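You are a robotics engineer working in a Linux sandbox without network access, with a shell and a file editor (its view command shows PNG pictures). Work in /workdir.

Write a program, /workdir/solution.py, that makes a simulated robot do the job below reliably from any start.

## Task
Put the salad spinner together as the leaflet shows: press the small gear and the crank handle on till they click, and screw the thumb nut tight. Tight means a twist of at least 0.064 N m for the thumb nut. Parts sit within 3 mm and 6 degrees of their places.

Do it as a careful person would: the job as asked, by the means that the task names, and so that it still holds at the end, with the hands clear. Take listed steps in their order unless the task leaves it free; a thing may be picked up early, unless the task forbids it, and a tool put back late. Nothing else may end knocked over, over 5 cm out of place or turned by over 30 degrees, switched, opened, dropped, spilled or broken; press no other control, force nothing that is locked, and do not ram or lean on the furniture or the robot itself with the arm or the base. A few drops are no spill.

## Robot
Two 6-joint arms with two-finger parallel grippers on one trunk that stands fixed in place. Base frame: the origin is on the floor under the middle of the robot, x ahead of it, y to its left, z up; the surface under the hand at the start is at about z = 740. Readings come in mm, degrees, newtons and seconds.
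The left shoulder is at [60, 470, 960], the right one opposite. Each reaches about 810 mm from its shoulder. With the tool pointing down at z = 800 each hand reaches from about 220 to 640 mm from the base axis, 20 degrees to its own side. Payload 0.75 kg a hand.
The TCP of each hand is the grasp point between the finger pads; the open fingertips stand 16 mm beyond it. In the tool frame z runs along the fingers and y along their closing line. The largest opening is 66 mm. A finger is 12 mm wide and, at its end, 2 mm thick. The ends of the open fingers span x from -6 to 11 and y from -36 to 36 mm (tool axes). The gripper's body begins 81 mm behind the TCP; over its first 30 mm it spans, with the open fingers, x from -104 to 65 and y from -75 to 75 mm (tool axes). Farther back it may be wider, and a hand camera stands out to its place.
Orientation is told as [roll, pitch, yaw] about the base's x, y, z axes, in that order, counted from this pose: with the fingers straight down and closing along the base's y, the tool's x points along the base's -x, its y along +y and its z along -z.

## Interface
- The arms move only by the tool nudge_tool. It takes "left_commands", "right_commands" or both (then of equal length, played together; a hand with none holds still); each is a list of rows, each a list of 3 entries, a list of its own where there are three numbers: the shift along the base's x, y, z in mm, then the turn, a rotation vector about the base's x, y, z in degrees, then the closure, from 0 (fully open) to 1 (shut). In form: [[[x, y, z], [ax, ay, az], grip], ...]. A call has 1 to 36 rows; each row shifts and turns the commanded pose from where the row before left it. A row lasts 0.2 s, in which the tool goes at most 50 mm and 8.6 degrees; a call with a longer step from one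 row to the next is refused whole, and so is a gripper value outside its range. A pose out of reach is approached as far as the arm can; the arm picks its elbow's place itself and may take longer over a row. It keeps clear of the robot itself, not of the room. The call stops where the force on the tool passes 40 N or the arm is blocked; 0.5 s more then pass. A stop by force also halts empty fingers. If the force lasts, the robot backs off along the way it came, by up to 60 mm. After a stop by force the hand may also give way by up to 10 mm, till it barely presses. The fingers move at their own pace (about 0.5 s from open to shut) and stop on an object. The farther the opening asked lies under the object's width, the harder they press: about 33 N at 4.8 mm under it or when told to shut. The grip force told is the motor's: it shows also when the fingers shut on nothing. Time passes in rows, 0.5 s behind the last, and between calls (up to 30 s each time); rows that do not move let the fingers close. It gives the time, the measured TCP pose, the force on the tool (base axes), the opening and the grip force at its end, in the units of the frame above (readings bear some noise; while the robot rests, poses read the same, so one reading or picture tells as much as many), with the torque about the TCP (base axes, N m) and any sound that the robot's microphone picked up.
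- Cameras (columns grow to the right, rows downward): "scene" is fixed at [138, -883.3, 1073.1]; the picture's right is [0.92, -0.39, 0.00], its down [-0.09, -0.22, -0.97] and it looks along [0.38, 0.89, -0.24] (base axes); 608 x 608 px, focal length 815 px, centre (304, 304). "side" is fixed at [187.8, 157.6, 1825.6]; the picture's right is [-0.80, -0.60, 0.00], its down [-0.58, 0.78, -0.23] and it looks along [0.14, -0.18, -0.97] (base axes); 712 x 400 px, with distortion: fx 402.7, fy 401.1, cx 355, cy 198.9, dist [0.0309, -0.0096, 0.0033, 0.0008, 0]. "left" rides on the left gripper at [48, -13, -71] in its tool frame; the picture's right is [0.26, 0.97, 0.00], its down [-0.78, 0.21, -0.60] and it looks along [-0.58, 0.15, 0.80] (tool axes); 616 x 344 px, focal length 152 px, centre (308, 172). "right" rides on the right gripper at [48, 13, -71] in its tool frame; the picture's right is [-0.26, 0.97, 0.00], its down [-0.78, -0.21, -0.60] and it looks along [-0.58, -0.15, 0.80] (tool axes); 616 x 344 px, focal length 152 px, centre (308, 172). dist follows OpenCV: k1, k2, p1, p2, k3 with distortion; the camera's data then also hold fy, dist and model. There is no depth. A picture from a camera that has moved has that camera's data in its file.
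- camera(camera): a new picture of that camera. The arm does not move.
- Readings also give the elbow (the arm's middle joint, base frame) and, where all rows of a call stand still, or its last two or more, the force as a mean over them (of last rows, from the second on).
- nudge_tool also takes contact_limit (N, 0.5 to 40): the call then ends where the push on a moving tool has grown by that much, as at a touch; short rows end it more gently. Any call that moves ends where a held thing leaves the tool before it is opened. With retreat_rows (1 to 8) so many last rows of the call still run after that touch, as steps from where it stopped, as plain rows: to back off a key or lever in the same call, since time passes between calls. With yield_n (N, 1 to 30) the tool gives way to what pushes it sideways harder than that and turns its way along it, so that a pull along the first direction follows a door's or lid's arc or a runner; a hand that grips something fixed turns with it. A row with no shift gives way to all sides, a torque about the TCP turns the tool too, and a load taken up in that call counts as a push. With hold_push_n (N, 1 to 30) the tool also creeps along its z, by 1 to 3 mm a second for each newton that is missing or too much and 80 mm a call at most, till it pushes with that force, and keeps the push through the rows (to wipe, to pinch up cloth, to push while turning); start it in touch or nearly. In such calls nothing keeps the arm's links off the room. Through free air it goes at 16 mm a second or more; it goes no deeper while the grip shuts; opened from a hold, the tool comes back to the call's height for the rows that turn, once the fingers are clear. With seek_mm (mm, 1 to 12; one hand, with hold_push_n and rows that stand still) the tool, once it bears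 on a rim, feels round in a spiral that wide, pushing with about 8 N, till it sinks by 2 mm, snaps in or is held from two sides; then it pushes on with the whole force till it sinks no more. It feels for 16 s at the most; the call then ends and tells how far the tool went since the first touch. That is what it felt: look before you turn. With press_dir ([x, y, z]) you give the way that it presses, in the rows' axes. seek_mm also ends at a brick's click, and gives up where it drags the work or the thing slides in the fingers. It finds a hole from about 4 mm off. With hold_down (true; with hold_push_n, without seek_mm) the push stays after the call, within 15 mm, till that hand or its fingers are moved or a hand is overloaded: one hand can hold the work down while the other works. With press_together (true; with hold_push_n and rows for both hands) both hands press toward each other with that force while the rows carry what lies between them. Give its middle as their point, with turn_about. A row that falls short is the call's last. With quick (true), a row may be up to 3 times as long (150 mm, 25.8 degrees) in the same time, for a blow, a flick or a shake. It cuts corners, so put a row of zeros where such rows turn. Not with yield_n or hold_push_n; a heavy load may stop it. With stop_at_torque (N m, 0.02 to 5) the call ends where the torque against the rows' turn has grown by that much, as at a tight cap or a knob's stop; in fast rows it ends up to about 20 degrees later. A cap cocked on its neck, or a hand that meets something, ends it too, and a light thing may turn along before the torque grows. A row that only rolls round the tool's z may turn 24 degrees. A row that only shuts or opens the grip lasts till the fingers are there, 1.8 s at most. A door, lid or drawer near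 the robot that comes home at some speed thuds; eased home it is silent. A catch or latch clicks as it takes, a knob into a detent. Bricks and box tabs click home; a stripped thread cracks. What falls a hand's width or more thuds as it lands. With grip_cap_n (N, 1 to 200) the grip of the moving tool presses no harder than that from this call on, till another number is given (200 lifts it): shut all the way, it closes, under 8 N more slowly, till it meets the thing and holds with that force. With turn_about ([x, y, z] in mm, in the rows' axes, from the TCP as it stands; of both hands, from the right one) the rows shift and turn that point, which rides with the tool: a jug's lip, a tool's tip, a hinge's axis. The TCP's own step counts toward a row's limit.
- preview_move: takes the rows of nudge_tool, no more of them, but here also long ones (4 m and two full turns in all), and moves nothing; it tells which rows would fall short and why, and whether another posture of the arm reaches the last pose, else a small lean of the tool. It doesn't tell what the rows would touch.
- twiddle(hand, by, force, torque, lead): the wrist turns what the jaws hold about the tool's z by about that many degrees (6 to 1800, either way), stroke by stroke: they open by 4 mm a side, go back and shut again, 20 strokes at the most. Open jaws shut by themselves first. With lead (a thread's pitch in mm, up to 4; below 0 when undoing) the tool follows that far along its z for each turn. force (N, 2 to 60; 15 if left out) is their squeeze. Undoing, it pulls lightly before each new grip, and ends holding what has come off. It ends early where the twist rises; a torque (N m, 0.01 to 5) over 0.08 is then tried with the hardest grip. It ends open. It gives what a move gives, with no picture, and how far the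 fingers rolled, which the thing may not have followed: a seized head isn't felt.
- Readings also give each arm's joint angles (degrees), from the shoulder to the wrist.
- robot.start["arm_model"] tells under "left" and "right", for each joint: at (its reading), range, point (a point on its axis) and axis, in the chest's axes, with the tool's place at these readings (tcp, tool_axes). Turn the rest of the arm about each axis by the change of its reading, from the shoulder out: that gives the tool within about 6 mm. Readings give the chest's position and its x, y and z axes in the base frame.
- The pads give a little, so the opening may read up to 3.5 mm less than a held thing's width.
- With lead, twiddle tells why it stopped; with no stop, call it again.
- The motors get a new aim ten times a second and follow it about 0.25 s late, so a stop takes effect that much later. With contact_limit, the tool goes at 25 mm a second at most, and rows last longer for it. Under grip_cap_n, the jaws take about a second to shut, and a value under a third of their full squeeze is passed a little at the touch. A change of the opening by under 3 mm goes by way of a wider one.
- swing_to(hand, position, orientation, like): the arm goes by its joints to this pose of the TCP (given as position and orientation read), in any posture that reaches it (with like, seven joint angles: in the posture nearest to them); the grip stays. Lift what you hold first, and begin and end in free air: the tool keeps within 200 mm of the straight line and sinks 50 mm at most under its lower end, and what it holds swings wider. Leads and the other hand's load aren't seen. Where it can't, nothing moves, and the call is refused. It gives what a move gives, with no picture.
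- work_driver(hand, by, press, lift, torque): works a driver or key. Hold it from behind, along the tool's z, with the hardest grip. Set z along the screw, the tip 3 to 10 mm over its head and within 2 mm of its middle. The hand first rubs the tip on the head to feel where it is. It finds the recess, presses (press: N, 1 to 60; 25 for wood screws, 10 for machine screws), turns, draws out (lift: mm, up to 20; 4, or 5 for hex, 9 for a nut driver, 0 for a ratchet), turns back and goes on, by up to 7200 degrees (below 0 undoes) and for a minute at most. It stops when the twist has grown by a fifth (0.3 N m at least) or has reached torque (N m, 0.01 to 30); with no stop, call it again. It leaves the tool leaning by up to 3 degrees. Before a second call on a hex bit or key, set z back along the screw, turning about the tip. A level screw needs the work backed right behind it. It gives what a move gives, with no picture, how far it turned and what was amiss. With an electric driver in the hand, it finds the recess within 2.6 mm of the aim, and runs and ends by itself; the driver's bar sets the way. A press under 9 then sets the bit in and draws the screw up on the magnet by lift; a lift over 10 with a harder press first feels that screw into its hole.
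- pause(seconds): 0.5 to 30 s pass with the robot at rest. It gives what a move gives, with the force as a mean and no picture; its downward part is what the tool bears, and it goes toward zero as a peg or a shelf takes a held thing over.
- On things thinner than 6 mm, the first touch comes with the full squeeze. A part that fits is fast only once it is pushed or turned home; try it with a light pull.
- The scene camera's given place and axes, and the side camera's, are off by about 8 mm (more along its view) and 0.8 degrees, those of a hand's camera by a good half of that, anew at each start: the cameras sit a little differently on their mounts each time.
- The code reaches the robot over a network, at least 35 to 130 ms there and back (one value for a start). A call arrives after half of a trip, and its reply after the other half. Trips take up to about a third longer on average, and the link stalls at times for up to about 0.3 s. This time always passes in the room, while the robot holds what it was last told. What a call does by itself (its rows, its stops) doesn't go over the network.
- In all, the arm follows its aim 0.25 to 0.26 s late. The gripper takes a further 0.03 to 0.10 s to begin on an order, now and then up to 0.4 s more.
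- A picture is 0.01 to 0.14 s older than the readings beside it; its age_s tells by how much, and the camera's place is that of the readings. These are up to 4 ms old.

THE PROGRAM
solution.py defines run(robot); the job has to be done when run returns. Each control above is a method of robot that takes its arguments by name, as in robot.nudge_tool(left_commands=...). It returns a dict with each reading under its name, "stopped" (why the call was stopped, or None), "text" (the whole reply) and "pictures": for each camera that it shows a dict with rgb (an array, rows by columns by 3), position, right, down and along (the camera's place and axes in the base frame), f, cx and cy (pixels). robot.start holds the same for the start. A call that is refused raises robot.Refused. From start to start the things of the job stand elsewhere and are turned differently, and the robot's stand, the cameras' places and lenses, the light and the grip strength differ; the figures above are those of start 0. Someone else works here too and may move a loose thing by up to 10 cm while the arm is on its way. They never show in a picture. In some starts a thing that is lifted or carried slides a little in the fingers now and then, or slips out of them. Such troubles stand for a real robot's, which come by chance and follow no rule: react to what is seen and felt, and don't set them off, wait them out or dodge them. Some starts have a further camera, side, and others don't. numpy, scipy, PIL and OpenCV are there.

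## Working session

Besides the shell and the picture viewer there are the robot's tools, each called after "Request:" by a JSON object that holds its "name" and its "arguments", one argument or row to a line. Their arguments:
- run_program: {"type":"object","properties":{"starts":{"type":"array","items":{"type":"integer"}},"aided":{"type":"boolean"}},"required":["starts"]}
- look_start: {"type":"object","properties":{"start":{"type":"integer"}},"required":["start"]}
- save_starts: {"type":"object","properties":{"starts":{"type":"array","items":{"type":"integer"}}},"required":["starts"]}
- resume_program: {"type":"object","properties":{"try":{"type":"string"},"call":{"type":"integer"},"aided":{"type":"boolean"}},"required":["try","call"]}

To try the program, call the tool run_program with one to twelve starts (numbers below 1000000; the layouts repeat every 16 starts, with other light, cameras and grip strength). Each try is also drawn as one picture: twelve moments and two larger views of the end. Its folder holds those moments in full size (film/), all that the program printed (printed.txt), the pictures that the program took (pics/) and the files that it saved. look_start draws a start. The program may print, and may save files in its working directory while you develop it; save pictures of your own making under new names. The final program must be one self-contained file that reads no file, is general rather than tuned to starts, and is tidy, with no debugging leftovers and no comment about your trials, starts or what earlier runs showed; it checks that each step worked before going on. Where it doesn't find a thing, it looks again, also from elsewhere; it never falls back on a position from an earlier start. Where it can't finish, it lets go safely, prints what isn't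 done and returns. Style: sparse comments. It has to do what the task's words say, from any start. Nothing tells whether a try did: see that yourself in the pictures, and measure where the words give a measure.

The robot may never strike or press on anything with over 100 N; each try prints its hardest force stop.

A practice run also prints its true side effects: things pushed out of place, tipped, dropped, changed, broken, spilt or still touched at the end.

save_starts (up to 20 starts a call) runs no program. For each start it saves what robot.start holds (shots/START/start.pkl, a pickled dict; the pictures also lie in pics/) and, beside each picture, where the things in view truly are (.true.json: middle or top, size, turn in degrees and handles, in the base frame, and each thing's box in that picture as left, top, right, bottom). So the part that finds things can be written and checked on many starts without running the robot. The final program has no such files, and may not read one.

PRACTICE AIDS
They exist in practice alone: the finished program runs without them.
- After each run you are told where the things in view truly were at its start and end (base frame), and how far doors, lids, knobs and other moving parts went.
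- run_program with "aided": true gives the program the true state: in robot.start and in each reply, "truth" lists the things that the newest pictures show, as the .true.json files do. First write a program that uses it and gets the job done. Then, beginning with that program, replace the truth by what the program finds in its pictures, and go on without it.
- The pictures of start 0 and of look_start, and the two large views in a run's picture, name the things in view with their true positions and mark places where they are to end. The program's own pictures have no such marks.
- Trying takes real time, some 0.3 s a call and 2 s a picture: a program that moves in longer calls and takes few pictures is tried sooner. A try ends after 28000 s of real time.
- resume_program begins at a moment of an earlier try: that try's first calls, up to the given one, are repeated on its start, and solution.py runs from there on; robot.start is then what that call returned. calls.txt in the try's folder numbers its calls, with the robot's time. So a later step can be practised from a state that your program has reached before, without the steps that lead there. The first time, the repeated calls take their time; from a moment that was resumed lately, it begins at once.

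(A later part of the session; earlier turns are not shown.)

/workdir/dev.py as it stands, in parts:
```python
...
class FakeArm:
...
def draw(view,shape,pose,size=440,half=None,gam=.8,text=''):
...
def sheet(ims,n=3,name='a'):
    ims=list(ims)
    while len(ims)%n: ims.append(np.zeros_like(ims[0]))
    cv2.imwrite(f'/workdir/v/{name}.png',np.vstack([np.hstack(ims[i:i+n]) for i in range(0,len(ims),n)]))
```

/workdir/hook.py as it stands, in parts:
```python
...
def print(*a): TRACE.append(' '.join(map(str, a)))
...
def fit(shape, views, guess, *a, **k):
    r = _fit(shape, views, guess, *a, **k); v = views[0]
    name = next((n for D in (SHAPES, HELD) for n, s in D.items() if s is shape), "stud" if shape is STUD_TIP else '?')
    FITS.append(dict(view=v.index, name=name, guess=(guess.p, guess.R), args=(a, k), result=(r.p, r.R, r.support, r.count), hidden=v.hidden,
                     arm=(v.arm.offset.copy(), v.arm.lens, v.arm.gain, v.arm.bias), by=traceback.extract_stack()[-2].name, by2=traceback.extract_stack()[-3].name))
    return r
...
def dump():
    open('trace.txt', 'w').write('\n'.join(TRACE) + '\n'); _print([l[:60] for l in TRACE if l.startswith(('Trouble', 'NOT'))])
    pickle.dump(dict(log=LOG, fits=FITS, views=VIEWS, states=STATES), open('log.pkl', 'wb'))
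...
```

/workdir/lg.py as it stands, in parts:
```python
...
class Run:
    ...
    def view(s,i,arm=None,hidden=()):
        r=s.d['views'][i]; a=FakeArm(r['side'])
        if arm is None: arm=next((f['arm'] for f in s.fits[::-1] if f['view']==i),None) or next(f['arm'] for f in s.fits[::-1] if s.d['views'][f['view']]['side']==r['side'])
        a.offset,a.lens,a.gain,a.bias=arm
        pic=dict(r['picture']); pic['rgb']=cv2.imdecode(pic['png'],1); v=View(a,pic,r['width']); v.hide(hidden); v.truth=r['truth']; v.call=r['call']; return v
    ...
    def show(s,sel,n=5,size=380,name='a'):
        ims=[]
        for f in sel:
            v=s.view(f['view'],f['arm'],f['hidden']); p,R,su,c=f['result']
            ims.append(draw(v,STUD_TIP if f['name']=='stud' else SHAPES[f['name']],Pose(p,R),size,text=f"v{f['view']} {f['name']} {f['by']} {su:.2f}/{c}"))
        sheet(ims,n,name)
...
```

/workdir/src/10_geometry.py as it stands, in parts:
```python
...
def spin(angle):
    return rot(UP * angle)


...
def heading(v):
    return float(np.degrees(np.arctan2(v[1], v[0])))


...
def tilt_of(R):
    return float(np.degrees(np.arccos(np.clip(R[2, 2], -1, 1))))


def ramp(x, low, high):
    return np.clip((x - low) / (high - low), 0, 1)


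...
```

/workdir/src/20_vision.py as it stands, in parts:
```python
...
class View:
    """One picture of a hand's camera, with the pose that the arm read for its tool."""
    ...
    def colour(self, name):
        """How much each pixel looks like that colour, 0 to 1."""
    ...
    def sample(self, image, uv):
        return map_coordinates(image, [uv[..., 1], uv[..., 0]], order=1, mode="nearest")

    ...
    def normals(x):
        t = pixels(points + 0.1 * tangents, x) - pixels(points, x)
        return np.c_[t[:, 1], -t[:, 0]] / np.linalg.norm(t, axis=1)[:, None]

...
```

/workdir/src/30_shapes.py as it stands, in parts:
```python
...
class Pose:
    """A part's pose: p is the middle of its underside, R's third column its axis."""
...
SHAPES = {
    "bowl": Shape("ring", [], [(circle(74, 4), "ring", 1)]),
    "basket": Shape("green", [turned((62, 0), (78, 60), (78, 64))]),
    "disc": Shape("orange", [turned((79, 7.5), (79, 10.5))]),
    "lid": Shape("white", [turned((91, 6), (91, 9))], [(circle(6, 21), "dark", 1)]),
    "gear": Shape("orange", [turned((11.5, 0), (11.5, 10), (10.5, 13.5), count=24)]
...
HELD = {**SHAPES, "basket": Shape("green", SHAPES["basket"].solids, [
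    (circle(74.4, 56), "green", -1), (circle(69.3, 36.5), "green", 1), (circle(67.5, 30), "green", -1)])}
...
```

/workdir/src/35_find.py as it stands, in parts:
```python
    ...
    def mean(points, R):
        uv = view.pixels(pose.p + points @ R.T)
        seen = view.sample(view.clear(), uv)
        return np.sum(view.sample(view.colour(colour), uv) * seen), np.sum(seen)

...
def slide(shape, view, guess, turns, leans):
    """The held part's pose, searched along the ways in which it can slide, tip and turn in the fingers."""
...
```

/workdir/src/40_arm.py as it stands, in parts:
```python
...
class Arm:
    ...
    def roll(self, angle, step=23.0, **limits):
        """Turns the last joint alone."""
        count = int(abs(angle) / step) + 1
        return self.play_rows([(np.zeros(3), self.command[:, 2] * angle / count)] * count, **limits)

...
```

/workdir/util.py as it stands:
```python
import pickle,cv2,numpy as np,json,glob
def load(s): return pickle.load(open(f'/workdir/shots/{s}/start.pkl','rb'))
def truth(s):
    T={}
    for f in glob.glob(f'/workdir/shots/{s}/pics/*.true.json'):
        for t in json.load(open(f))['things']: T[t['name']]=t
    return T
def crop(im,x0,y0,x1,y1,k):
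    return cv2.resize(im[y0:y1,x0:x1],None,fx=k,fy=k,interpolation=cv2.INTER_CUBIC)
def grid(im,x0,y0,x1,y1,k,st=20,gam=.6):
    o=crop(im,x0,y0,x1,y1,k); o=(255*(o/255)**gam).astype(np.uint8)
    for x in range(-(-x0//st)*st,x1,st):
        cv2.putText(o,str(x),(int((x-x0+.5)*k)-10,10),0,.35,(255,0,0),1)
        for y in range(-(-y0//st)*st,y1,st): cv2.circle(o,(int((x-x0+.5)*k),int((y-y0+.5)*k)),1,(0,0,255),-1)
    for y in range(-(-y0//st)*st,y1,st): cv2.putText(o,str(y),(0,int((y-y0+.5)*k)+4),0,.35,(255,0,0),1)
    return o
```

```bash
cd /workdir && python3 -c "
from lg import *
r=Run('036_start48')
sel=[f for f in r.fits if 555<=r.d['views'][f['view']]['call']<=580 and f['name']=='handle']
for f in sel: print(f['view'],r.d['views'][f['view']]['call'],f['by'],f['guess'][0],f['result'][0],f['result'][2:],r.d['views'][f['view']]['truth']['handle']['centre'])
r.show(sel,3,500)
"; cat src/35_find.py; grep -n "HELD" -A6 src/30_shapes.py | head -60
```

```text
85 558 measure_held [ 241.87 -124.46  899.07] [ 241.19 -125.87  899.05] (0.45454545454545453, 15) [244.0, -128.0, 918.0]
86 561 measure_held [ 239.14 -130.21  896.1 ] [ 238.74 -130.    898.11] (0.8, 28) [244.0, -128.0, 905.0]
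87 576 measure_held [ 240.65 -127.19  861.38] [ 241.39 -127.02  861.74] (0.5714285714285714, 24) [247.0, -124.0, 870.0]


# ---------------------------------------------------------------- finding parts

# radius and height of the round face that shows best from above
FACES = {"bowl": (74, 4), "basket": (78, 62), "disc": (79, 8), "lid": (91, 9),
         "wheel": (35, 6), "gear": (14, 8), "nut": (13.5, 10), "handle": (12, 20)}
# the turn of the handle on its side, and the height of its underside's middle then
LYING, LYING_HEIGHT = rot([-83, 0, 0]), 9.4
WORKTOP = np.array([[225.0, -640.0], [715.0, 640.0]])


def round_mask(radius, size):
    return (np.hypot(*np.ogrid[-size:size + 1, -size:size + 1]) <= radius).astype(np.float32)


def candidates(view, name, base, near=None, within=None):
    """Places on the plane at height base where a round patch has the part's colour and size."""
    radius, level = FACES[name]
    step = 2.0 if radius < 40 else 4.0
    low, high = WORKTOP if near is None else (near[:2] - within, near[:2] + within)
    corner, size = low - radius - 20, ((high - low + 2 * radius + 40) / step).astype(int)
    clear = view.from_above(view.clear(), base + level, corner, size, step)
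    like = view.from_above(view.colour(SHAPES[name].colour), base + level, corner, size, step) * clear
    band = lambda a, b: round_mask(b / step, int(b / step) + 1) - round_mask(a / step, int(b / step) + 1)
    bands = (band(61, 74), band(25, 55)) if name == "bowl" else (band(-1, radius), band(radius + 4, radius + 14))
    (inside, seen), (outside, _) = (
        [cv2.filter2D(m, -1, k / k.sum(), borderType=cv2.BORDER_CONSTANT) for m in (like, clear)] for k in bands)
    score = (inside / (seen + 0.02) - outside / (_ + 0.02)) * (np.minimum(seen, _) > (0.7 if radius < 40 else 0.4))
    found = []
    for _ in range(4):
        i = np.array(np.unravel_index(np.argmax(score), score.shape))
        if score[tuple(i)] < 0.25:
            break
        if np.all(corner + i * step > low) and np.all(corner + i * step < high):
            found.append((np.r_[corner + i * step, base], float(score[tuple(i)])))
        cv2.circle(score, (int(i[1]), int(i[0])), int(1.5 * radius / step), 0, -1)
    return found


def best_turn(view, pose, colour, inside, outside, angles):
    """The pose turned about its axis so that the inside points show the colour and the others don't."""
    def mean(points, R):
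        uv = view.pixels(pose.p + points @ R.T)
        seen = view.sample(view.clear(), uv)
        return np.sum(view.sample(view.colour(colour), uv) * seen), np.sum(seen)

    def contrast(R):
        (a, m), (b, n) = mean(inside, R), mean(outside, R)
        return (a / m - b / n) * min(m / len(inside) * 1.5, 1) if min(m, n) > 1 else 0.0

    scores = [contrast(pose.R @ spin(a)) for a in angles]
    return Pose(pose.p, pose.R @ spin(angles[int(np.argmax(scores))]), pose.support, pose.count, pose.info), max(scores)


def with_turn(view, name, pose):
    """Finds how the part is turned, for those where it shows."""
    if name == "wheel":
        arm = np.array([(x, y, 22) for x in range(30, 56, 3) for y in (-4, 0, 4)] + [(PIN, 0, z) for z in range(22, 37)])
        return best_turn(view, pose, "green", arm, np.vstack([arm @ spin(a).T for a in (-30, 30)]), range(0, 360, 2))[0]
    if name == "gear":
        tips = np.vstack([circle(r, 10, count=12) for r in (13, 14, 15)])
        return best_turn(view, pose, "orange", tips, tips @ spin(15).T, range(0, 30, 3))[0]
    if name == "lid":
        stud = np.array([(STUD + x, y, z) for x, y in ((0, 0), (2.5, 0), (-2.5, 0), (0, 2.5), (0, -2.5)) for z in range(24, 54, 3)])
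        return best_turn(view, pose, "dark", stud, np.vstack([stud @ spin(a).T for a in (-25, 25)]), range(0, 360, 2))[0]
    return pose


def turn_to_stud(view, lid, known):
    """Turns the lid's pose to where the stud's tip shows; if it is hidden, to the known turn."""
    rough = with_turn(view, "lid", lid).R
    turns = [rough] if known is None else [lid.R @ spin(heading(lid.R.T @ known[:, 0])), rough]
    tip = max((fit(STUD_TIP, [view], Pose(lid.p + R @ spin(a) @ [STUD, 0, 54]), (4, 2, 1.5), (2, 2, 0.01), 0.01)
               for R in turns for a in range(-6, 7, 3)), key=lambda pose: pose.support * min(pose.count, 12))
    if tip.support > 0.35 and tip.count > 8:
        lid.R = lid.R @ spin(heading(lid.R.T @ (tip.p - lid.p)))
    else:
        stud = lid.p + turned((8, 30), (8, 54), x=STUD, count=8) @ turns[0].T
        lid.R = rough if view.sample(view.clear(), view.pixels(stud)).min() > 0.5 else turns[0]


def lies(pose):
    return tilt_of(pose.R) > 45


def footing(pose):
    """The height of what a part stands or lies on."""
    return pose.p[2] - LYING_HEIGHT * lies(pose)


def fallen_handle(view, p):
    """The best fit of the handle on its side, where a standing one would show at p."""
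    middle = view.on_plane(view.pixels(p + 20 * UP), p[2] + LYING_HEIGHT + 2)
    return max((fit(SHAPES["handle"], [view], Pose(middle - 15 * R[:, 2], R), (4, 2, 1.5), (30, 30, 2), 0.7, 15.0)
                for a in range(0, 360, 30) for R in [spin(a) @ LYING]), key=lambda pose: pose.support)


def detect(view, name, base=TABLE + 2, near=None, within=None, avoid=(), known=None):
    """The best fit of the part in the picture, or None. known is how the part was turned when last seen."""
    best, big = None, FACES[name][0] > 40
    for p, score in candidates(view, name, base, near, within):
        if any(norm(flat(p - c)) < r for c, r in avoid):
            continue
        guesses = [Pose(p) if big else with_turn(view, name, Pose(p))]
        if name == "wheel" and known is not None:
            guesses.append(Pose(p, spin(heading(known[:, 0]))))
        for shift in [np.zeros(3)] + [3 * toward(a) for a in range(0, 360, 90) if near is not None and score > 0.5]:
            pose = max((fit(SHAPES[name], [view], Pose(g.p + shift, g.R), (8, 4, 2, 1.5) if big else (4, 2, 1.5), (30, 30, 3),
                            3.0 if big else 0.7, 3.0 if name in ("wheel", "gear") else 0.01) for g in guesses),
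                       key=lambda pose: pose.support)
            pose.score = score * pose.support
            if pose.support > 0.5 and abs(pose.p[2] - base) < 22 and (best is None or pose.score > best.score):
                best = pose
            if pose.support > (0.88 if big else 0.7):
                break
        if name == "handle" and base < TABLE + 15 and near is not None and score > 0.4 and pose.support < 0.85:
            pose = fallen_handle(view, p)
            pose.score = score * (pose.support - 0.1)
            if pose.support > 0.7 and (best is None or pose.score > best.score):
                best = pose
    if best and name == "lid":
        turn_to_stud(view, best, known)
    return best


def slide(shape, view, guess, turns, leans):
    """The held part's pose, searched along the ways in which it can slide, tip and turn in the fingers."""
    edges = [e for e in shape.outline(view, guess.p, guess.R, 4.0) if e[3] == shape.colour]
    if not edges:
        return guess
    points, _, normals = (np.vstack([e[i] for e in edges]) for i in range(3))
    pivot, best = view.p + 8 * view.R[:, 2], (-np.inf, guess)
    like, clear, limit = view.colour(shape.colour), view.clear(), np.array(view.rgb.shape[1::-1]) - 1
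    at = lambda image, uv: image[tuple(np.moveaxis(np.clip(np.rint(uv), 0, limit).astype(int), 2, 0)[::-1])]
    shifts = np.mgrid[-6:6.1:1.0, 0:1, -9:30.1:1.5].reshape(3, -1).T
    for tip, lean in product(range(-15, 16, 3), leans):
        swung = rot(view.R @ [lean, tip, 0])
        p = pivot + swung @ (guess.p - pivot) + shifts @ view.R.T
        for turn in turns:
            R = swung @ guess.R @ spin(turn)
            uv = view.pixels(p[:, None] + points @ R.T)
            seen = at(clear, uv)
            step = (at(like, uv - 2.5 * normals) - at(like, uv + 2.5 * normals)) * seen
            score = step.sum(1) / (seen.sum(1) + 0.2 * len(points)) - 0.004 * (abs(tip) + 2 * abs(lean) + np.linalg.norm(shifts, axis=1))
            best = max(best, (score.max(), Pose(p[np.argmax(score)], R)), key=lambda c: c[0])
    return best[1]
110:HELD = {**SHAPES, "basket": Shape("green", SHAPES["basket"].solids, [
111-    (circle(74.4, 56), "green", -1), (circle(69.3, 36.5), "green", 1), (circle(67.5, 30), "green", -1)])}
112-STUD_TIP = Shape("dark", [turned((4, -9), (4, -1), (3.2, 0), count=16)])
```

View /workdir/v/a.png

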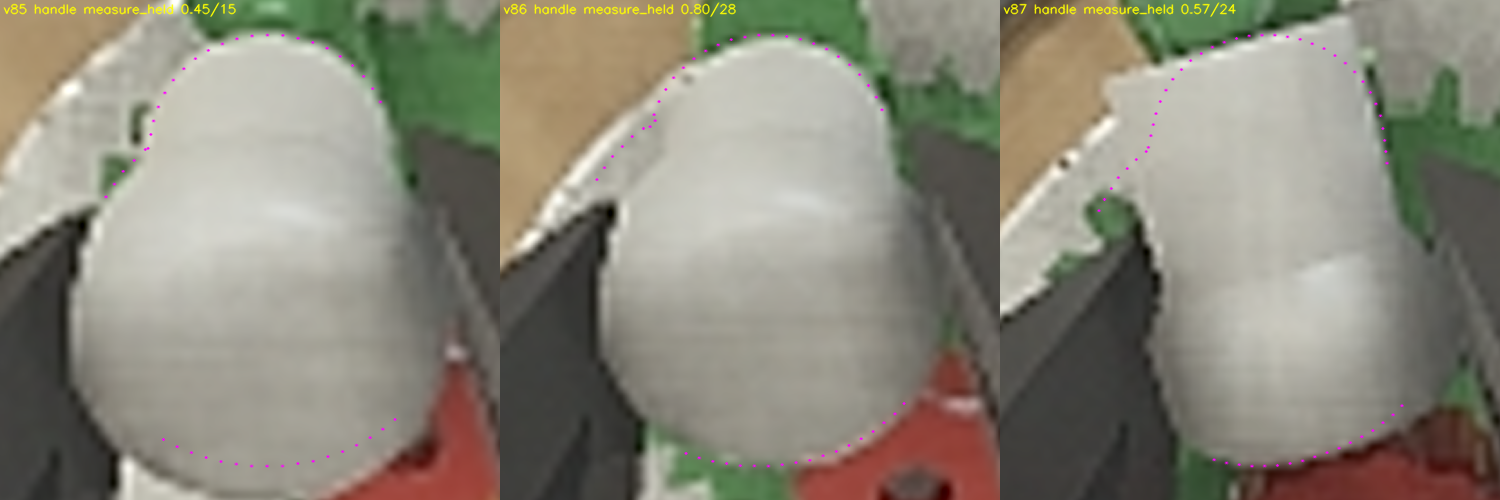

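```bash
cd /workdir && cat src/20_vision.py; sed -n 1,112p src/30_shapes.py; ls runs | tr '\n' ' '
```

```text
# ---------------------------------------------------------------- pictures

def mount(side):
    """Nominal place and axes (rows: right, down, along) of a hand's camera in its tool frame."""
    s = -SIDE[side]
    along = unit([-0.5767, -0.1526 * s, 0.8025])
    right = unit([-0.256 * s, 0.9667, 0])
    right = unit(right - along * (along @ right))
    return np.array([48.05, 12.8 * s, -70.8]), np.array([right, np.cross(along, right), along])


def finger_edges(width):
    """Points and tangents on the outline of both fingers, in the tool frame."""
    points, tangents = [], []
    for s in (1, -1):
        for a, b, t in (((8.65, 2.0, 15.65), (15.55, 16.6, -18), np.linspace(0.08, 1, 24)),
                        ((-1.04, 0.14, 15.65), (8.65, 0.14, 15.65), np.linspace(0.2, 0.8, 6)),
                        ((-25.2, 6.8, -52), (-1.04, 0.11, 15.65), np.linspace(0, 0.95, 36))):
            a, b = (np.array([x, s * (width / 2 + y), z]) for x, y, z in (a, b))
            points.append(a + (b - a) * t[:, None])
            tangents.append(np.tile(unit(b - a) * s, (len(t), 1)))
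    return np.vstack(points), np.vstack(tangents)


FINGER_SLICES = [(15.65, -1.0, 8.7, 0.0, 2.0), (-18, -13.0, 15.6, 0.0, 16.6), (-35, -19.0, 24.0, 2.0, 26.0),
                 (-52, -25.2, 31.0, 5.0, 33.0), (-62, -27.0, 28.0, 5.0, 33.0)]


def finger_solids(width):
    for s in (1, -1):
        boxes = [[(x, s * (width / 2 + y), z) for x in (x0, x1) for y in (y0, y1)]
                 for z, x0, x1, y0, y1 in FINGER_SLICES]
        for a, b in zip(boxes, boxes[1:]):
            yield np.array(a + b)


class View:
    """One picture of a hand's camera, with the pose that the arm read for its tool."""

    def __init__(self, arm, picture, width):
        self.arm, self.width = arm, width
        self.rgb = np.asarray(picture["rgb"], np.float32)
        self.f, self.centre = picture["f"], np.array([picture["cx"], picture["cy"]]) - 0.5
        place, axes = mount(arm.side)
        u, _, v = np.linalg.svd(np.array([picture["right"], picture["down"], picture["along"]]).T @ axes)
        self.read = np.asarray(picture["position"], float) - u @ v @ place - arm.bias, u @ v
        self.hidden, self.maps = [], {}
        self.place()

    def place(self):
        self.p, self.R = self.arm.forward(inverse(self.arm.side, *self.read))
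        place, axes = self.arm.lens
        self.eye, self.axes = self.p + self.R @ place, axes @ self.R.T
        return self

    def hide(self, solids):
        self.hidden = list(solids)
        self.maps.pop("clear", None)

    def pixels(self, points):
        c = (np.asarray(points) - self.eye) @ self.axes.T
        return self.f * c[..., :2] / np.maximum(c[..., 2:], 4.0) + self.centre

    def on_plane(self, uv, z):
        uv = (np.asarray(uv, float) - self.centre) / self.f
        d = np.concatenate([uv, np.ones(uv.shape[:-1] + (1,))], -1) @ self.axes
        return self.eye + d * (z - self.eye[2]) / np.minimum(d[..., 2:], -1e-3)

    def clear(self):
        """1 where neither the fingers nor what they hold hide the room."""
        if "clear" not in self.maps:
            mask = np.ones(self.rgb.shape[:2], np.uint8)
            for solid in [self.p + s @ self.R.T for s in finger_solids(self.width)] + self.hidden:
                uv = self.pixels(solid).astype(np.float32)
                cv2.fillConvexPoly(mask, np.rint(cv2.convexHull(uv)).astype(np.int32), 0)
            mask[0] = mask[-50:] = mask[:, [0, -1]] = 0
            self.maps["clear"] = cv2.erode(mask, np.ones((3, 3), np.uint8)).astype(np.float32)
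        return self.maps["clear"]

    def colour(self, name):
        """How much each pixel looks like that colour, 0 to 1."""
        if name not in self.maps:
            r, g, b = np.moveaxis(gaussian_filter(self.rgb, (0.5, 0.5, 0)) * self.arm.gain + 5, 2, 0)
            rg, gb = np.log(r / g), np.log(g / b)
            self.maps[name] = {
                "green": lambda: ramp(-rg, 0.02, 0.22) * ramp(gb, 0.1, 0.26),
                "ring": lambda: ramp(-rg, -0.08, 0.1) * ramp(gb, 0.03, 0.1),
                "orange": lambda: ramp(rg, 0.28, 0.46) * ramp(gb / np.maximum(rg, 0.3), 0.45, 0.75),
                "red": lambda: ramp(rg - 1.3 * gb, 0.0, 0.35) * ramp(rg, 0.15, 0.4),
                "white": lambda: ramp(-np.hypot(rg - 0.03, gb - 0.07), -0.27, -0.12) * ramp(g, 70, 125),
                "wood": lambda: ramp(-np.hypot(rg - 0.22, (gb - 0.36) * 0.7), -0.17, -0.11) * ramp(g, 55, 75),
                "dark": lambda: -np.log(r + g + b + 60) * 1.5,
            }[name]().astype(np.float32)
        return self.maps[name]

    def sample(self, image, uv):
        return map_coordinates(image, [uv[..., 1], uv[..., 0]], order=1, mode="nearest")

    def edges(self, uv, normals, colour, span):
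        """Where the colour ends along each outward normal, and how sure that is."""
        s = np.arange(-span - 3, span + 3.01, 0.25)
        line = uv[:, None] + s[None, :, None] * normals[:, None]
        slopes = [gaussian_filter1d(self.sample(layer, line), 2.6, axis=1, order=1) * 4
                  for layer in np.moveaxis(self.rgb, 2, 0)]
        strength = np.sqrt(sum(g ** 2 for g in slopes))
        like = gaussian_filter1d(self.sample(self.colour(colour), line), 2, axis=1)
        gate = np.clip(np.roll(like, 7, 1) - np.roll(like, -7, 1), 0, 1)
        peak = (strength >= np.roll(strength, 1, 1)) & (strength > np.roll(strength, -1, 1))
        score = np.sqrt(np.minimum(strength, 60)) * gate * peak * (1 - 0.35 * (s / (span + 1)) ** 2)
        i, k = np.arange(len(uv)), np.argmax(score[:, 12:-12], 1) + 12
        a, b, c = strength[i, k - 1], strength[i, k], strength[i, k + 1]
        offset = s[k] + 0.25 * np.clip(0.5 * (a - c) / np.minimum(a - 2 * b + c, -1e-6), -1, 1)
        return uv + offset[:, None] * normals, ramp(score[i, k], 0.25, 1.8)

    def from_above(self, image, z, corner, size, step):
        """The image laid flat on the plane at height z; rows run along x, columns along y."""
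        x, y = np.meshgrid(*(corner[i] + step * np.arange(size[i]) for i in (0, 1)), indexing="ij")
        uv = self.pixels(np.dstack([x, y, np.full(x.shape, z)])).astype(np.float32)
        return cv2.remap(image, uv[..., 0], uv[..., 1], cv2.INTER_LINEAR)


def calibrate_lens(side, views):
    """The camera's true place on the gripper, from the outline of the open fingers against all that lay behind them."""
    place, axes = mount(side)
    view = copy(views[0])
    view.rgb = np.max([v.rgb for v in views], 0)
    light = view.rgb.sum(2)
    finger = ramp(-light / np.percentile(light, 70), -0.85, -0.42)
    view.maps = {"finger": finger}
    points, tangents = finger_edges(np.mean([v.width for v in views]))

    def pixels(points, x):
        c = (points - place - x[..., None, :3]) @ (rot(x[3:]) if x.ndim == 1 else np.eye(3)) @ axes.T
        return view.f * c[..., :2] / c[..., 2:] + view.centre

    def normals(x):
        t = pixels(points + 0.1 * tangents, x) - pixels(points, x)
        return np.c_[t[:, 1], -t[:, 0]] / np.linalg.norm(t, axis=1)[:, None]

    def refine(x):
        for span in (4, 3, 2):
            n = normals(x)
            edges, sure = view.edges(pixels(points, x), n, "finger", span)
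            x, _ = solve(lambda v: np.sum((pixels(points, v) - edges) * n, 1) * sure, x, span / 7,
                         lambda v: v * np.repeat([0.07, 1.2], 3))
        return x

    def contrast(x):
        uv, n = pixels(points, x), 1.5 * normals(x)
        return np.sum(view.sample(finger, uv - n) - view.sample(finger, uv + n)) - 2 * x[3:] @ x[3:]

    grid = np.mgrid[-16:16.1:1, -13:13.1:1, -19.5:19.6:1.5].reshape(3, -1).T
    uv = np.clip(np.rint(pixels(points, grid)).astype(int), 0, np.array(light.shape[::-1]) - 1)
    slope = sum(gaussian_filter(finger, 2, order=order)[uv[..., 1], uv[..., 0]] @ normals(np.zeros(6))[:, i]
                for i, order in enumerate([(0, 1), (1, 0)]))
    starts = []
    for _ in range(8):
        starts.append(grid[np.argmin(slope)])
        slope[np.linalg.norm(grid - starts[-1], axis=1) < 3] = 0
    x = max((refine(np.r_[start, 0, 0, 0]) for start in starts), key=contrast)
    return place + x[:3], axes @ rot(x[3:]).T


def white_balance(view):
    """Channel gains that give the table top its usual colour."""
    top = view.from_above(view.rgb * view.clear()[..., None], TABLE, (260, -550), (100, 275), 4.0).reshape(-1, 3) + 5
    ratios = np.log(top[:, :2] / top[:, 1:])
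    usual = middle = np.array([0.22, 0.35])
    for radius in (0.17, 0.1, 0.07):
        wood = (np.linalg.norm(ratios - middle, axis=1) < radius) & (top[:, 1] > 60)
        if wood.sum() < 200:
            return np.ones(3)
        middle = np.median(ratios[wood], 0)
    return np.exp([usual[0] - middle[0], 0, middle[1] - usual[1]]) * 130 / np.median(top[wood, 1])

# ---------------------------------------------------------------- the parts' shapes

def circle(radius, z, x=0.0, count=48):
    a = np.linspace(0, 2 * np.pi, count, endpoint=False)
    return np.c_[x + radius * np.cos(a), radius * np.sin(a), np.full(count, float(z))]


def turned(*profile, x=0.0, count=48):
    return np.vstack([circle(r, z, x, count) for r, z in profile])


def teeth(count, profile, z0, z1):
    tooth = np.array([(r, s * half, z) for r, half in profile for s in (1, -1) for z in (z0, z1)], float)
    return [tooth @ spin(360 * i / count).T for i in range(count)]


def bar(x0, x1, half, z0, z1):
    return np.array([(x, y, z) for x in (x0, x1) for y in (-half, half) for z in (z0, z1)], float)


class Shape:
    """Convex solids whose joint outline shows in one colour, and rings that bound a colour or a dark hole."""

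    def __init__(self, colour, solids, rings=()):
        self.colour, self.solids, self.rings = colour, solids, rings

    def outline(self, view, p, R, spacing=2.0):
        """Visible edges as (points in the part's frame, pixels, outward normals, colour)."""
        found = []
        hulls = []
        for solid in self.solids:
            uv = view.pixels(p + solid @ R.T)
            order = cv2.convexHull(uv.astype(np.float32), returnPoints=False).ravel()
            hulls.append((solid[order], uv[order]))
        if hulls:
            points, uv, normals = map(np.vstack, zip(*(self.along(view, p, R, *h, spacing) for h in hulls)))
            mask = np.zeros(np.array(view.rgb.shape[:2]) * 2, np.uint8)
            for _, corners in hulls:
                cv2.fillConvexPoly(mask, np.rint(corners * 32).astype(np.int32), 1, shift=4)
            free = view.sample(mask.astype(np.float32), (uv + normals) * 2) < 0.4
            found.append((points[free], uv[free], normals[free], self.colour))
        for ring, colour, side in self.rings:
            points, uv, normals = self.along(view, p, R, ring, view.pixels(p + ring @ R.T), spacing / 2)
            found.append((points, uv, normals * side, colour))
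        visible = []
        for points, uv, normals, colour in found:
            keep = np.minimum(view.sample(view.clear(), uv), view.sample(view.clear(), uv + normals)) > 0.9
            visible.append((points[keep], uv[keep], normals[keep], colour))
        return [edge for edge in visible if len(edge[0])]

    @staticmethod
    def along(view, p, R, corners, uv, spacing):
        step = np.roll(uv, -1, 0) - uv
        length = np.maximum(np.linalg.norm(step, axis=1), 1e-6)
        ends = np.cumsum(length)
        count = int(np.clip(ends[-1] / spacing, 8, 260))
        at = (np.arange(count) + 0.5) * ends[-1] / count
        i = np.searchsorted(ends, at)
        points = corners[i] + (np.roll(corners, -1, 0) - corners)[i] * (1 - (ends[i] - at) / length[i])[:, None]
        sense = np.sign(np.sum(uv[:, 0] * step[:, 1] - uv[:, 1] * step[:, 0]))
        return points, view.pixels(p + points @ R.T), sense * np.c_[step[i, 1], -step[i, 0]] / length[i, None]


class Pose:
    """A part's pose: p is the middle of its underside, R's third column its axis."""

    def __init__(self, p, R=np.eye(3), support=0.0, count=0, info=None):
        self.p, self.R, self.support, self.count, self.info = np.array(p, float), R, support, count, info

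    def at(self, x=0.0, z=0.0):
        return self.p + self.R @ [x, 0, z]


def fit(shape, views, guess, spans=(6, 3, 2, 1.5), shift=(30, 30, 30), tilt=5.0, turn=0.01, axes=np.eye(3)):
    """Fits the shape's edges to the pictures. shift, tilt and turn say how well the guess is known on those axes."""
    sigma = np.r_[shift, np.ones(2) * tilt, turn]
    pose = lambda v: (guess.p + axes @ v[:3], rot(axes @ v[3:]) @ guess.R)
    x, H, seen = np.zeros(6), None, []

    def misses(v):
        p, R = pose(v)
        return np.concatenate([np.sum((w.pixels(p + m @ R.T) - e) * n, 1) * k for w, m, n, e, k in seen])

    for span in spans:
        seen = [(view, points, normals, *view.edges(uv, normals, colour, span))
                for view in views for points, uv, normals, colour in shape.outline(view, *pose(x))]
        if not seen:
            return Pose(guess.p, guess.R)
        x, H = solve(misses, x, max(0.35, span / 5), lambda v: v / sigma, steps=3)
    sure = np.concatenate([k for *_, k in seen])
    hits = (np.abs(misses(x)) < 0.9 * sure) & (sure > 0.25)
    return Pose(*pose(x), float(hits.mean()), int(hits.sum()), H)


STUD, PIN = 49.5, 48.0
SHAPES = {
    "bowl": Shape("ring", [], [(circle(74, 4), "ring", 1)]),
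    "basket": Shape("green", [turned((62, 0), (78, 60), (78, 64))]),
    "disc": Shape("orange", [turned((79, 7.5), (79, 10.5))]),
    "lid": Shape("white", [turned((91, 6), (91, 9))], [(circle(6, 21), "dark", 1)]),
    "gear": Shape("orange", [turned((11.5, 0), (11.5, 10), (10.5, 13.5), count=24)]
                  + teeth(12, [(11, 2.0), (16.3, 0.7)], 0, 10)),
    "wheel": Shape("green", [turned((33, 0), (33, 8)), turned((11, 8), (11, 22), count=24), bar(0, PIN + 3, 5.7, 16, 22),
                             turned((9.2, 21), (9.2, 22), x=PIN, count=24), turned((4, 22), (4, 37), x=PIN, count=16)]
                   + teeth(30, [(32.5, 2.0), (37.5, 0.7)], 0, 8), [(circle(5.3, 22), "dark", 1)]),
    "nut": Shape("red", [turned((9, 0), (13.5, 3), (13.5, 14), count=32)]),
    "handle": Shape("white", [turned((9.5, 0), (9.5, 20), count=32), turned((9.5, 16), (12, 20), (12, 26), (9, 30), count=32)]),
}
HELD = {**SHAPES, "basket": Shape("green", SHAPES["basket"].solids, [
    (circle(74.4, 56), "green", -1), (circle(69.3, 36.5), "green", 1), (circle(67.5, 30), "green", -1)])}
STUD_TIP = Shape("dark", [turned((4, -9), (4, -1), (3.2, 0), count=16)])
002_start13 003_start0 004_start0 005_start0 006_start0 006_start5 007_start0 008_start0 009_start12 009_start13 009_start15 009_start2 010_start4 011_start4 012_start4 013_start4 014_start4 015_start4 016_start4 017_start4 018_start4 019_start4 020_start4 021_start4 022_start4 023_start4 024_start4 025_start4 026_start4 027_start0 028_start7 029_start23 030_start27 030_start28 031_start17 031_start19 031_start22 031_start28 032_start16 032_start20 032_start25 032_start29 033_start20 033_start21 033_start24 033_start26 033_start30 033_start31 033_start34 034_start33 034_start35 034_start36 034_start37 034_start38 034_start39 034_start40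 034_start41 034_start42 034_start43 034_start56 034_start58 035_start20 035_start24 035_start27 035_start35 036_start38 036_start39 036_start44 036_start45 036_start46 036_start48 
```

```bash
cd /workdir && cat dev.py | head -60; cat > t41.py <<'EOF'
from lg import *
import sys
name=sys.argv[1]
for d in sorted(glob.glob('runs/03[1-46]*'))+sorted(glob.glob('runs/030*')):
    tag=d.split('/')[1]+'/'
    try: r=Run(tag[:-1])
    except Exception as e: continue
    if r.dir.rstrip('/').split('/')[-1]!=tag[:-1]: continue
    out=[]
    for f in r.fits:
        if f['name']==name and f['by']=='measure_held':
            v=r.view(f['view'],f['arm']); p,R,s,c=f['result']; t=v.truth[name]
            h=v.R.T@(p-v.p)
            out.append(f"[{h[0]:.1f},{h[1]:.1f},{h[2]:.1f} t{tilt_of(R):.0f}/{t['tilt']} s{s:.2f}/{c} dz{p[2]-t['foot_top_z'][0]:.0f}]")
    if out: print(tag,' '.join(out))
EOF
python3 t41.py handle
```

```text
import glob,pickle,json,sys,time
exec(''.join(open(f).read() for f in sorted(glob.glob('/workdir/src/[123]*.py'))))
from util import load,truth,crop
np.set_printoptions(precision=2,suppress=True,linewidth=200)
class FakeArm:
    def __init__(s,side): s.side=side; s.lens=mount(side); s.gain=np.ones(3); s.bias=np.zeros(3); s.offset=np.zeros(6)
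    def forward(s,q): return forward(s.side,q+s.offset)
def start_view(s,h):
    st=load(s); a=FakeArm(h); v=View(a,st['pictures'][h],st[h+'_gripper_width'])
    a.lens=calibrate_lens(h,[v]); v.place(); v.maps={}; a.gain=white_balance(v); v.maps={}
    return v
def views_of(run,start):
    L=pickle.load(open(f'/workdir/runs/{run}/log.pkl','rb')); st=load(start); last=st
    arms={h:FakeArm(h) for h in SIDE}; V={}
    for h in SIDE: V[h]=View(arms[h],st['pictures'][h],st[h+'_gripper_width'])
    for i,(n,k,r) in enumerate(L):
        if 'left_position' in r: last=r
        if n=='camera' and k['camera'] in SIDE:
            h=k['camera']; V[i]=View(arms[h],r['pictures'][h],last[h+'_gripper_width']); V[i].reading=last
    for h in SIDE:
        o=[v for v in V.values() if v.arm.side==h and v.width>60][:4]
        arms[h].lens=calibrate_lens(h,o); V[h].place(); V[h].maps={}; arms[h].gain=white_balance(V[h])
    for v in V.values(): v.place(); v.maps={}
    return V,arms
def draw(view,shape,pose,size=440,half=None,gam=.8,text=''):
    E=shape.outline(view,pose.p,pose.R,1.5)
    U=np.vstack([e[1] for e in E]) if E else view.pixels(pose.p)[None]
    c=(U.min(0)+U.max(0))/2; half=half or max(np.ptp(U,axis=0).max()*.58,15); k=size/2/half
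    o=cv2.warpAffine(np.ascontiguousarray(view.rgb[...,::-1]),np.array([[k,0,size/2-k*c[0]],[0,k,size/2-k*c[1]]]),(size,size),flags=cv2.INTER_CUBIC)
    o=(255*(np.clip(o,0,255)/255)**gam).astype(np.uint8)
    for u in U: cv2.circle(o,tuple(np.rint(((u-c)*k+size/2)*16).astype(int)),12,(255,0,255),-1,cv2.LINE_AA,4)
    if text: cv2.putText(o,text,(3,13),0,.42,(0,255,255),1,cv2.LINE_AA)
    return o
def sheet(ims,n=3,name='a'):
    ims=list(ims)
    while len(ims)%n: ims.append(np.zeros_like(ims[0]))
    cv2.imwrite(f'/workdir/v/{name}.png',np.vstack([np.hstack(ims[i:i+n]) for i in range(0,len(ims),n)]))
031_start17/ [-2.0,-0.3,45.8 t5/14 s0.12/5 dz-10] [2.0,0.1,29.8 t6/14 s0.56/23 dz5] [0.4,0.0,28.8 t1/1 s0.56/23 dz-0] [1.4,0.3,25.5 t1/0 s0.73/30 dz3]
031_start19/ [4.4,0.3,25.2 t2/1 s0.95/36 dz3] [4.7,0.3,25.0 t1/2 s0.79/30 dz3] [4.7,0.3,25.1 t0/1 s1.00/37 dz4] [2.7,0.5,25.6 t2/1 s0.94/33 dz4] [2.5,0.5,26.3 t1/2 s0.89/32 dz3]
031_start22/ [2.7,0.4,26.2 t0/0 s0.91/30 dz2] [2.9,0.4,25.8 t0/0 s0.79/27 dz4]
031_start28/ [2.7,0.3,26.7 t1/0 s0.81/26 dz-1] [2.9,0.5,26.3 t0/0 s1.00/32 dz-1]
032_start16/ [4.2,0.2,25.4 t0/1 s0.98/42 dz3] [3.2,0.2,26.3 t0/0 s0.91/39 dz2] [3.3,0.2,26.0 t0/0 s0.88/38 dz2]
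032_start25/ [1.6,-0.2,30.0 t5/1 s0.38/13 dz-1] [-0.5,-0.6,35.7 t0/6 s0.38/13 dz-6] [0.4,-0.3,33.1 t0/6 s0.36/12 dz-3]
032_start29/ [0.6,0.4,24.6 t2/1 s0.72/26 dz5] [0.7,0.6,24.2 t0/2 s0.94/34 dz5]
033_start20/ [3.5,0.3,27.8 t4/1 s0.64/25 dz1] [4.1,0.7,24.7 t5/3 s0.94/34 dz6]
033_start21/ [1.1,0.1,24.8 t1/1 s0.94/33 dz2] [1.4,0.1,24.4 t0/0 s0.92/33 dz2]
033_start24/ [3.7,0.3,28.0 t4/1 s0.70/28 dz-0] [3.9,0.3,27.7 t0/4 s0.72/29 dz1]
033_start26/ [2.3,0.6,25.9 t1/1 s1.00/38 dz3] [2.5,0.5,26.1 t1/1 s0.92/36 dz3] [2.7,0.6,25.9 t0/0 s0.82/32 dz3]
033_start30/ [3.0,0.2,25.7 t1/1 s0.95/41 dz4] [3.2,0.3,25.4 t0/0 s0.86/37 dz4]
033_start31/ [1.5,0.2,27.3 t3/0 s0.62/21 dz0] [1.2,0.2,27.8 t0/3 s0.79/27 dz0]
033_start34/ [3.3,0.2,27.0 t4/0 s0.53/20 dz1] [3.0,0.1,28.6 t3/3 s0.68/28 dz-0]
034_start33/ [3.3,0.3,26.0 t1/1 s0.94/31 dz3] [3.3,0.3,26.0 t0/0 s0.91/31 dz3] [5.4,0.8,22.6 t2/4 s0.67/22 dz7]
034_start35/ [3.0,0.3,27.4 t0/0 s0.91/31 dz1] [3.2,0.3,27.0 t0/1 s0.97/33 dz1]
034_start36/ [1.8,0.3,27.8 t1/1 s0.93/37 dz4] [1.9,0.4,27.7 t0/1 s0.95/38 dz4] [8.1,0.8,25.8 t15/4 s0.58/28 dz6]
034_start37/ [3.6,0.2,26.9 t2/1 s0.69/27 dz2] [4.2,0.1,25.7 t0/1 s0.84/32 dz3]
034_start39/ [4.2,0.5,23.4 t5/0 s0.78/32 dz4] [4.0,0.7,23.7 t1/6 s0.76/32 dz6] [4.5,0.7,22.0 t3/4 s0.70/28 dz8]
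034_start40/ [3.7,0.1,27.8 t4/0 s0.70/30 dz-2] [4.4,0.2,25.8 t3/4 s0.83/35 dz1]
034_start41/ [5.0,0.2,22.7 t3/1 s0.66/25 dz7] [4.0,0.5,24.8 t1/3 s0.81/30 dz5] [7.7,0.8,21.3 t3/12 s0.83/34 dz10]
034_start42/ [1.6,0.5,25.5 t0/1 s1.00/34 dz3] [2.9,0.3,26.5 t0/0 s0.94/33 dz3] [3.0,0.4,26.4 t0/0 s0.94/33 dz2]
034_start43/ [4.9,0.3,25.1 t3/1 s0.68/27 dz3] [5.0,0.4,24.7 t0/2 s0.95/39 dz4]
034_start56/ [2.0,0.3,26.3 t1/0 s0.64/23 dz0] [2.1,0.2,26.6 t3/1 s0.74/28 dz1]
034_start58/ [3.7,-0.9,24.3 t3/7 s0.64/21 dz8] [2.6,0.4,25.9 t1/0 s0.97/32 dz3] [2.7,0.5,25.8 t0/0 s0.76/25 dz3] [8.1,0.6,24.9 t15/4 s0.54/21 dz4]
036_start44/ [19.4,0.3,23.2 t1/1 s0.68/38 dz-1] [2.7,0.3,26.5 t0/1 s0.79/33 dz1] [3.1,0.6,24.9 t2/0 s0.78/32 dz2]
036_start48/ [3.5,0.3,26.2 t0/0 s1.00/33 dz2] [20.3,0.0,24.5 t1/1 s0.70/33 dz-0] [1.7,-0.0,32.2 t2/0 s0.45/15 dz-4] [6.5,0.4,21.3 t3/3 s0.80/28 dz8] [11.4,-0.2,18.6 t6/75 s0.57/24 dz11] [11.7,-0.0,22.9 t9/84 s0.42/18 dz7] [11.2,0.0,21.0 t0/75 s0.44/17 dz11] [4.3,-2.4,17.9 t9/129 s0.48/16 dz12] [-5.6,-3.2,35.2 t16/132 s0.73/24 dz-5] [-4.7,-3.1,31.6 t6/148 s0.76/25 dz-6] [-5.1,-0.5,52.4 t9/172 s0.31/11 dz-25] [7.4,0.3,21.1 t0/172 s0.55/18 dz6]
030_start27/ [6.2,0.3,26.4 t0/0 s0.85/34 dz2] [6.3,0.4,26.0 t0/0 s0.95/38 dz3]
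```

```bash
cd /workdir && cat > t42.py <<'EOF'
from lg import *
import pickle
S=[]
for d in sorted(glob.glob('runs/03[0-46]*')):
    tag=d.split('/')[1]
    try: r=Run(tag+'/'[:0]) 
    except Exception as e: continue
    r.dir=d+'/'; r.d=pickle.load(open(r.dir+'log.pkl','rb')); r.fits=r.d['fits']; r.log=r.d['log']
    for f in r.fits:
        if f['name']=='handle' and f['by']=='measure_held':
            w=r.d['views'][f['view']]
            S.append((tag,f,w))
pickle.dump(S,open('handle_set.pkl','wb')); print(len(S))
EOF
python3 t42.py; cat > t43.py <<'EOF'
from lg import *
S=pickle.load(open('handle_set.pkl','rb'))
def mk(f,w):
    a=FakeArm(w['side']); a.offset,a.lens,a.gain,a.bias=f['arm']
    pic=dict(w['picture']); pic['rgb']=cv2.imdecode(pic['png'],1); v=View(a,pic,w['width']); v.truth=w['truth']; return v
if __name__=='__main__':
    ims=[]
    for i,(tag,f,w) in enumerate(S):
        if i%4==0 and len(ims)<20:
            v=mk(f,w); p,R,s,c=f['result']
            v.maps['clear']=np.ones(v.rgb.shape[:2],np.float32)
            ims.append(draw(v,SHAPES['handle'],Pose(p,R),320,text=f'{i} {tag} {s:.2f}'))
    sheet(ims,5)
EOF
python3 t43.py
```

```text
82
```

View /workdir/v/a.png

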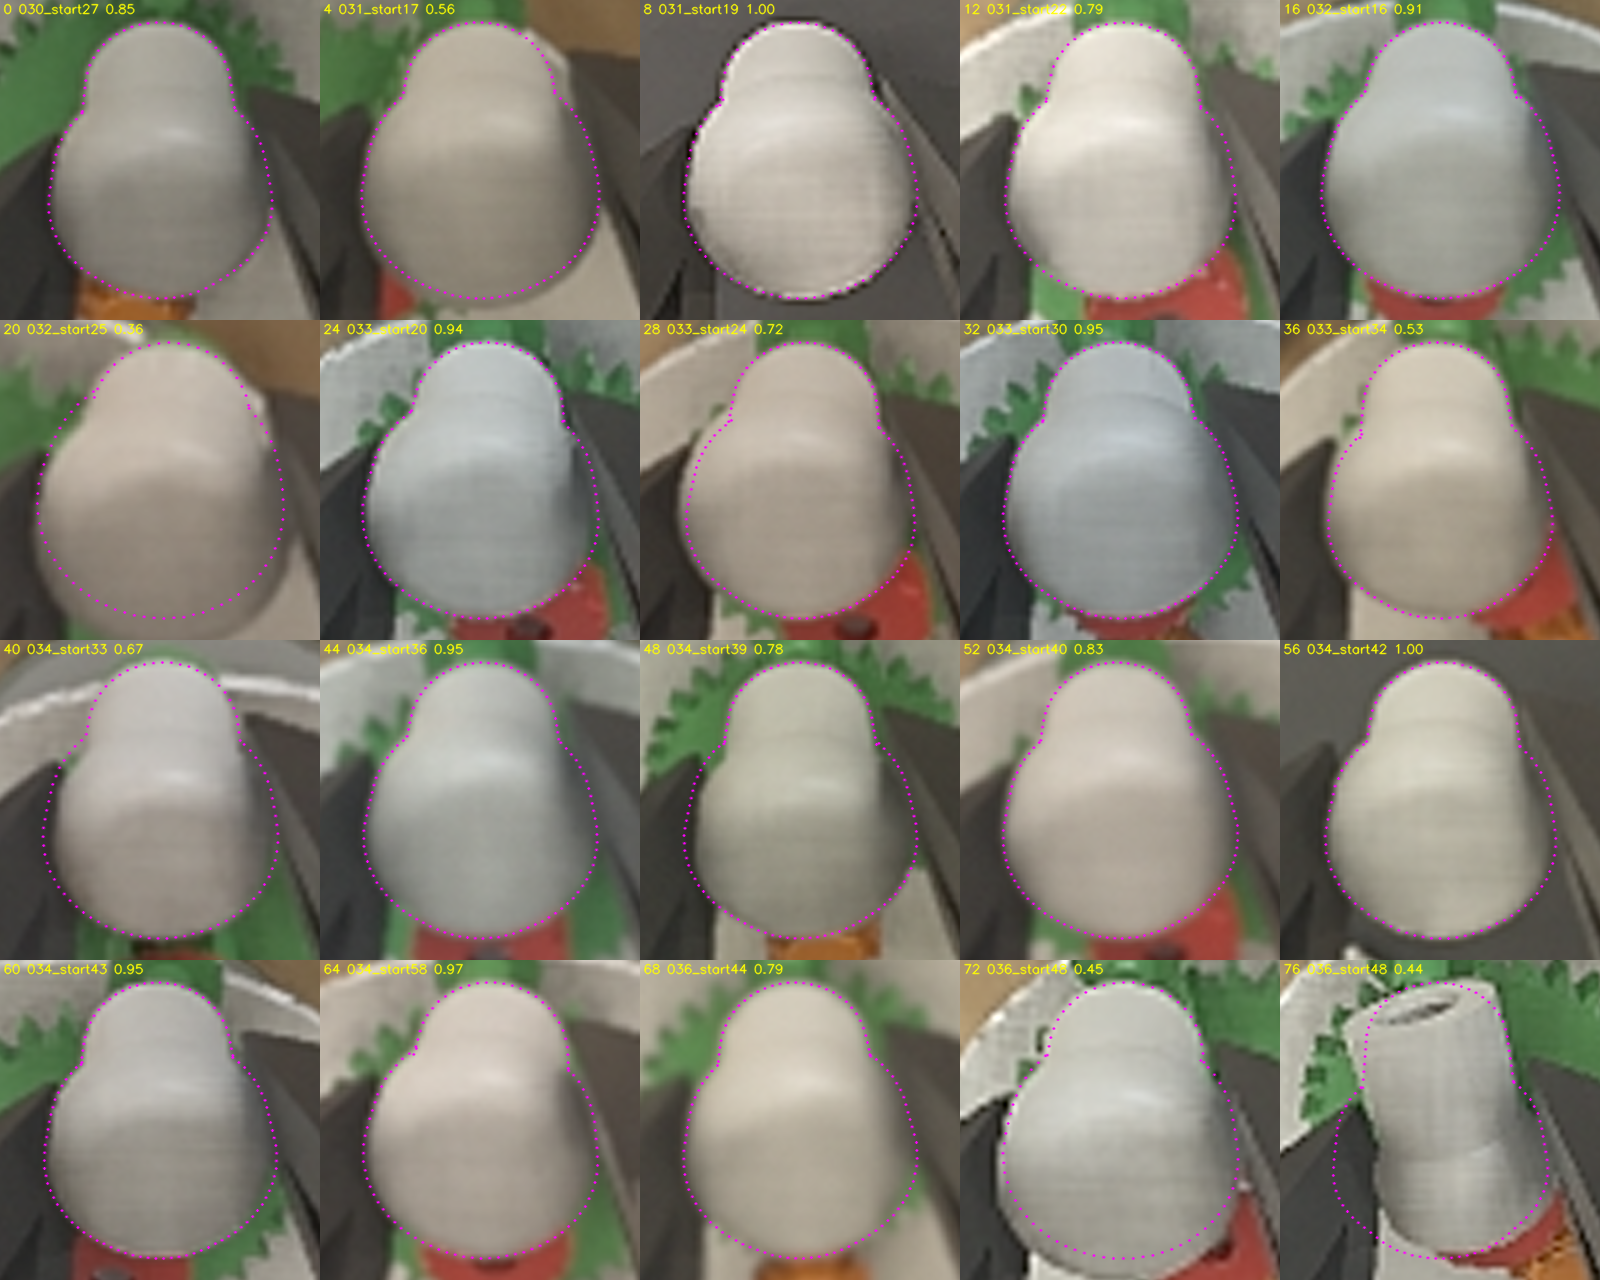

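```bash
cd /workdir && cat > t44.py <<'EOF'
from t43 import *
from multiprocessing import Pool
import dev
name='handle'
def edges2(self, uv, normals, colour, span, floor):
        s = np.arange(-span - 3, span + 3.01, 0.25)
        line = uv[:, None] + s[None, :, None] * normals[:, None]
        slopes = [gaussian_filter1d(self.sample(layer, line), 2.6, axis=1, order=1) * 4 for layer in np.moveaxis(self.rgb, 2, 0)]
        strength = np.sqrt(sum(g ** 2 for g in slopes))
        like = gaussian_filter1d(self.sample(self.colour(colour), line), 2, axis=1)
        gate = np.clip(np.roll(like, 7, 1) - np.roll(like, -7, 1), floor, 1)
        peak = (strength >= np.roll(strength, 1, 1)) & (strength > np.roll(strength, -1, 1))
        score = np.sqrt(np.minimum(strength, 60)) * gate * peak * (1 - 0.35 * (s / (span + 1)) ** 2)
        i, k = np.arange(len(uv)), np.argmax(score[:, 12:-12], 1) + 12
        a, b, c = strength[i, k - 1], strength[i, k], strength[i, k + 1]
        offset = s[k] + 0.25 * np.clip(0.5 * (a - c) / np.minimum(a - 2 * b + c, -1e-6), -1, 1)
        return uv + offset[:, None] * normals, ramp(score[i, k], 0.25, 1.8)
def tool_yaw(R): return heading(R[:, 1]) - 90
def prior(i,v):
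    tag,f,w=S[i]
    # level at the pick: axis straight up at first measure of a carry (about), place nominal
    return Pose(v.p+v.R@[3.2,0,27.0], np.eye(3))
def one(a):
    i,var=a; tag,f,w=S[i]; v=mk(f,w); t=v.truth[name]
    if t['tilt']>30 or (v.R.T@(f['result'][0]-v.p))[0]>15: return None
    g=prior(i,v)
    if 'U' in var: v.maps['clear']=np.ones(v.rgb.shape[:2],np.float32)
    if 'G' in var:
        fl=float(var.split('G')[1][:3]); v.edges=lambda uv,n,c,s: edges2(v,uv,n,c,s,fl)
    F=lambda s: fit(HELD[name],[v],s,(3,2,1.5),(3,1,3),(1.0,1.5),0.01,spin(tool_yaw(v.R)))
    st=slide(HELD[name],v,g,(0,),(-15,-9,0,9,15))
    pose=F(st)
    if 'K' in var:
        k=F(g)
        if k.support>pose.support-0.08: pose=k
    h=v.R.T@(pose.p-v.p)
    return (*h,tilt_of(pose.R),t['tilt'],pose.support,pose.p[2]-t['foot_top_z'][0],pose.p,pose.R)
if __name__=='__main__':
    res={}
    with Pool(8) as P:
        for var in sys.argv[1:]:
            R=P.map(one,[(i,var) for i in range(len(S))]); res[var]=R
            A=np.array([r[:7] for r in R if r]); dz=A[:,6]
            print(var,'dz med %.1f sd %.2f >3:%d'%(np.median(dz),dz.std(),(abs(dz-np.median(dz))>3.5).sum()),'tilt err %.2f >3:%d'%(np.abs(A[:,3]-A[:,4]).mean(),(np.abs(A[:,3]-A[:,4])>3).sum()),'support %.2f min %.2f'%(A[:,5].mean(),A[:,5].min()))
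    pickle.dump(res,open('/tmp/res44.pkl','wb'))
EOF
nproc; OMP_NUM_THREADS=1 python3 t44.py base U K UK G0.4 UG0.4 UKG0.4 UKG0.7 UKG1.0 KG0.4
```

```text
2
base dz med 2.7 sd 2.64 >3:9 tilt err 1.70 >3:14 support 0.79 min 0.35
U dz med 1.6 sd 2.05 >3:8 tilt err 1.23 >3:8 support 0.70 min 0.35
K dz med 2.9 sd 1.57 >3:1 tilt err 1.23 >3:9 support 0.81 min 0.41
UK dz med 2.3 sd 1.45 >3:3 tilt err 1.16 >3:7 support 0.72 min 0.33
G0.4 dz med 2.8 sd 2.62 >3:9 tilt err 1.68 >3:14 support 0.92 min 0.45
UG0.4 dz med 1.9 sd 2.03 >3:7 tilt err 1.11 >3:4 support 0.83 min 0.51
UKG0.4 dz med 2.3 sd 1.69 >3:2 tilt err 1.15 >3:4 support 0.85 min 0.51
UKG0.7 dz med 2.3 sd 1.69 >3:2 tilt err 1.16 >3:4 support 0.85 min 0.57
UKG1.0 dz med 2.2 sd 1.89 >3:3 tilt err 1.16 >3:4 support 0.85 min 0.61
KG0.4 dz med 2.9 sd 1.60 >3:1 tilt err 1.20 >3:8 support 0.95 min 0.68
```

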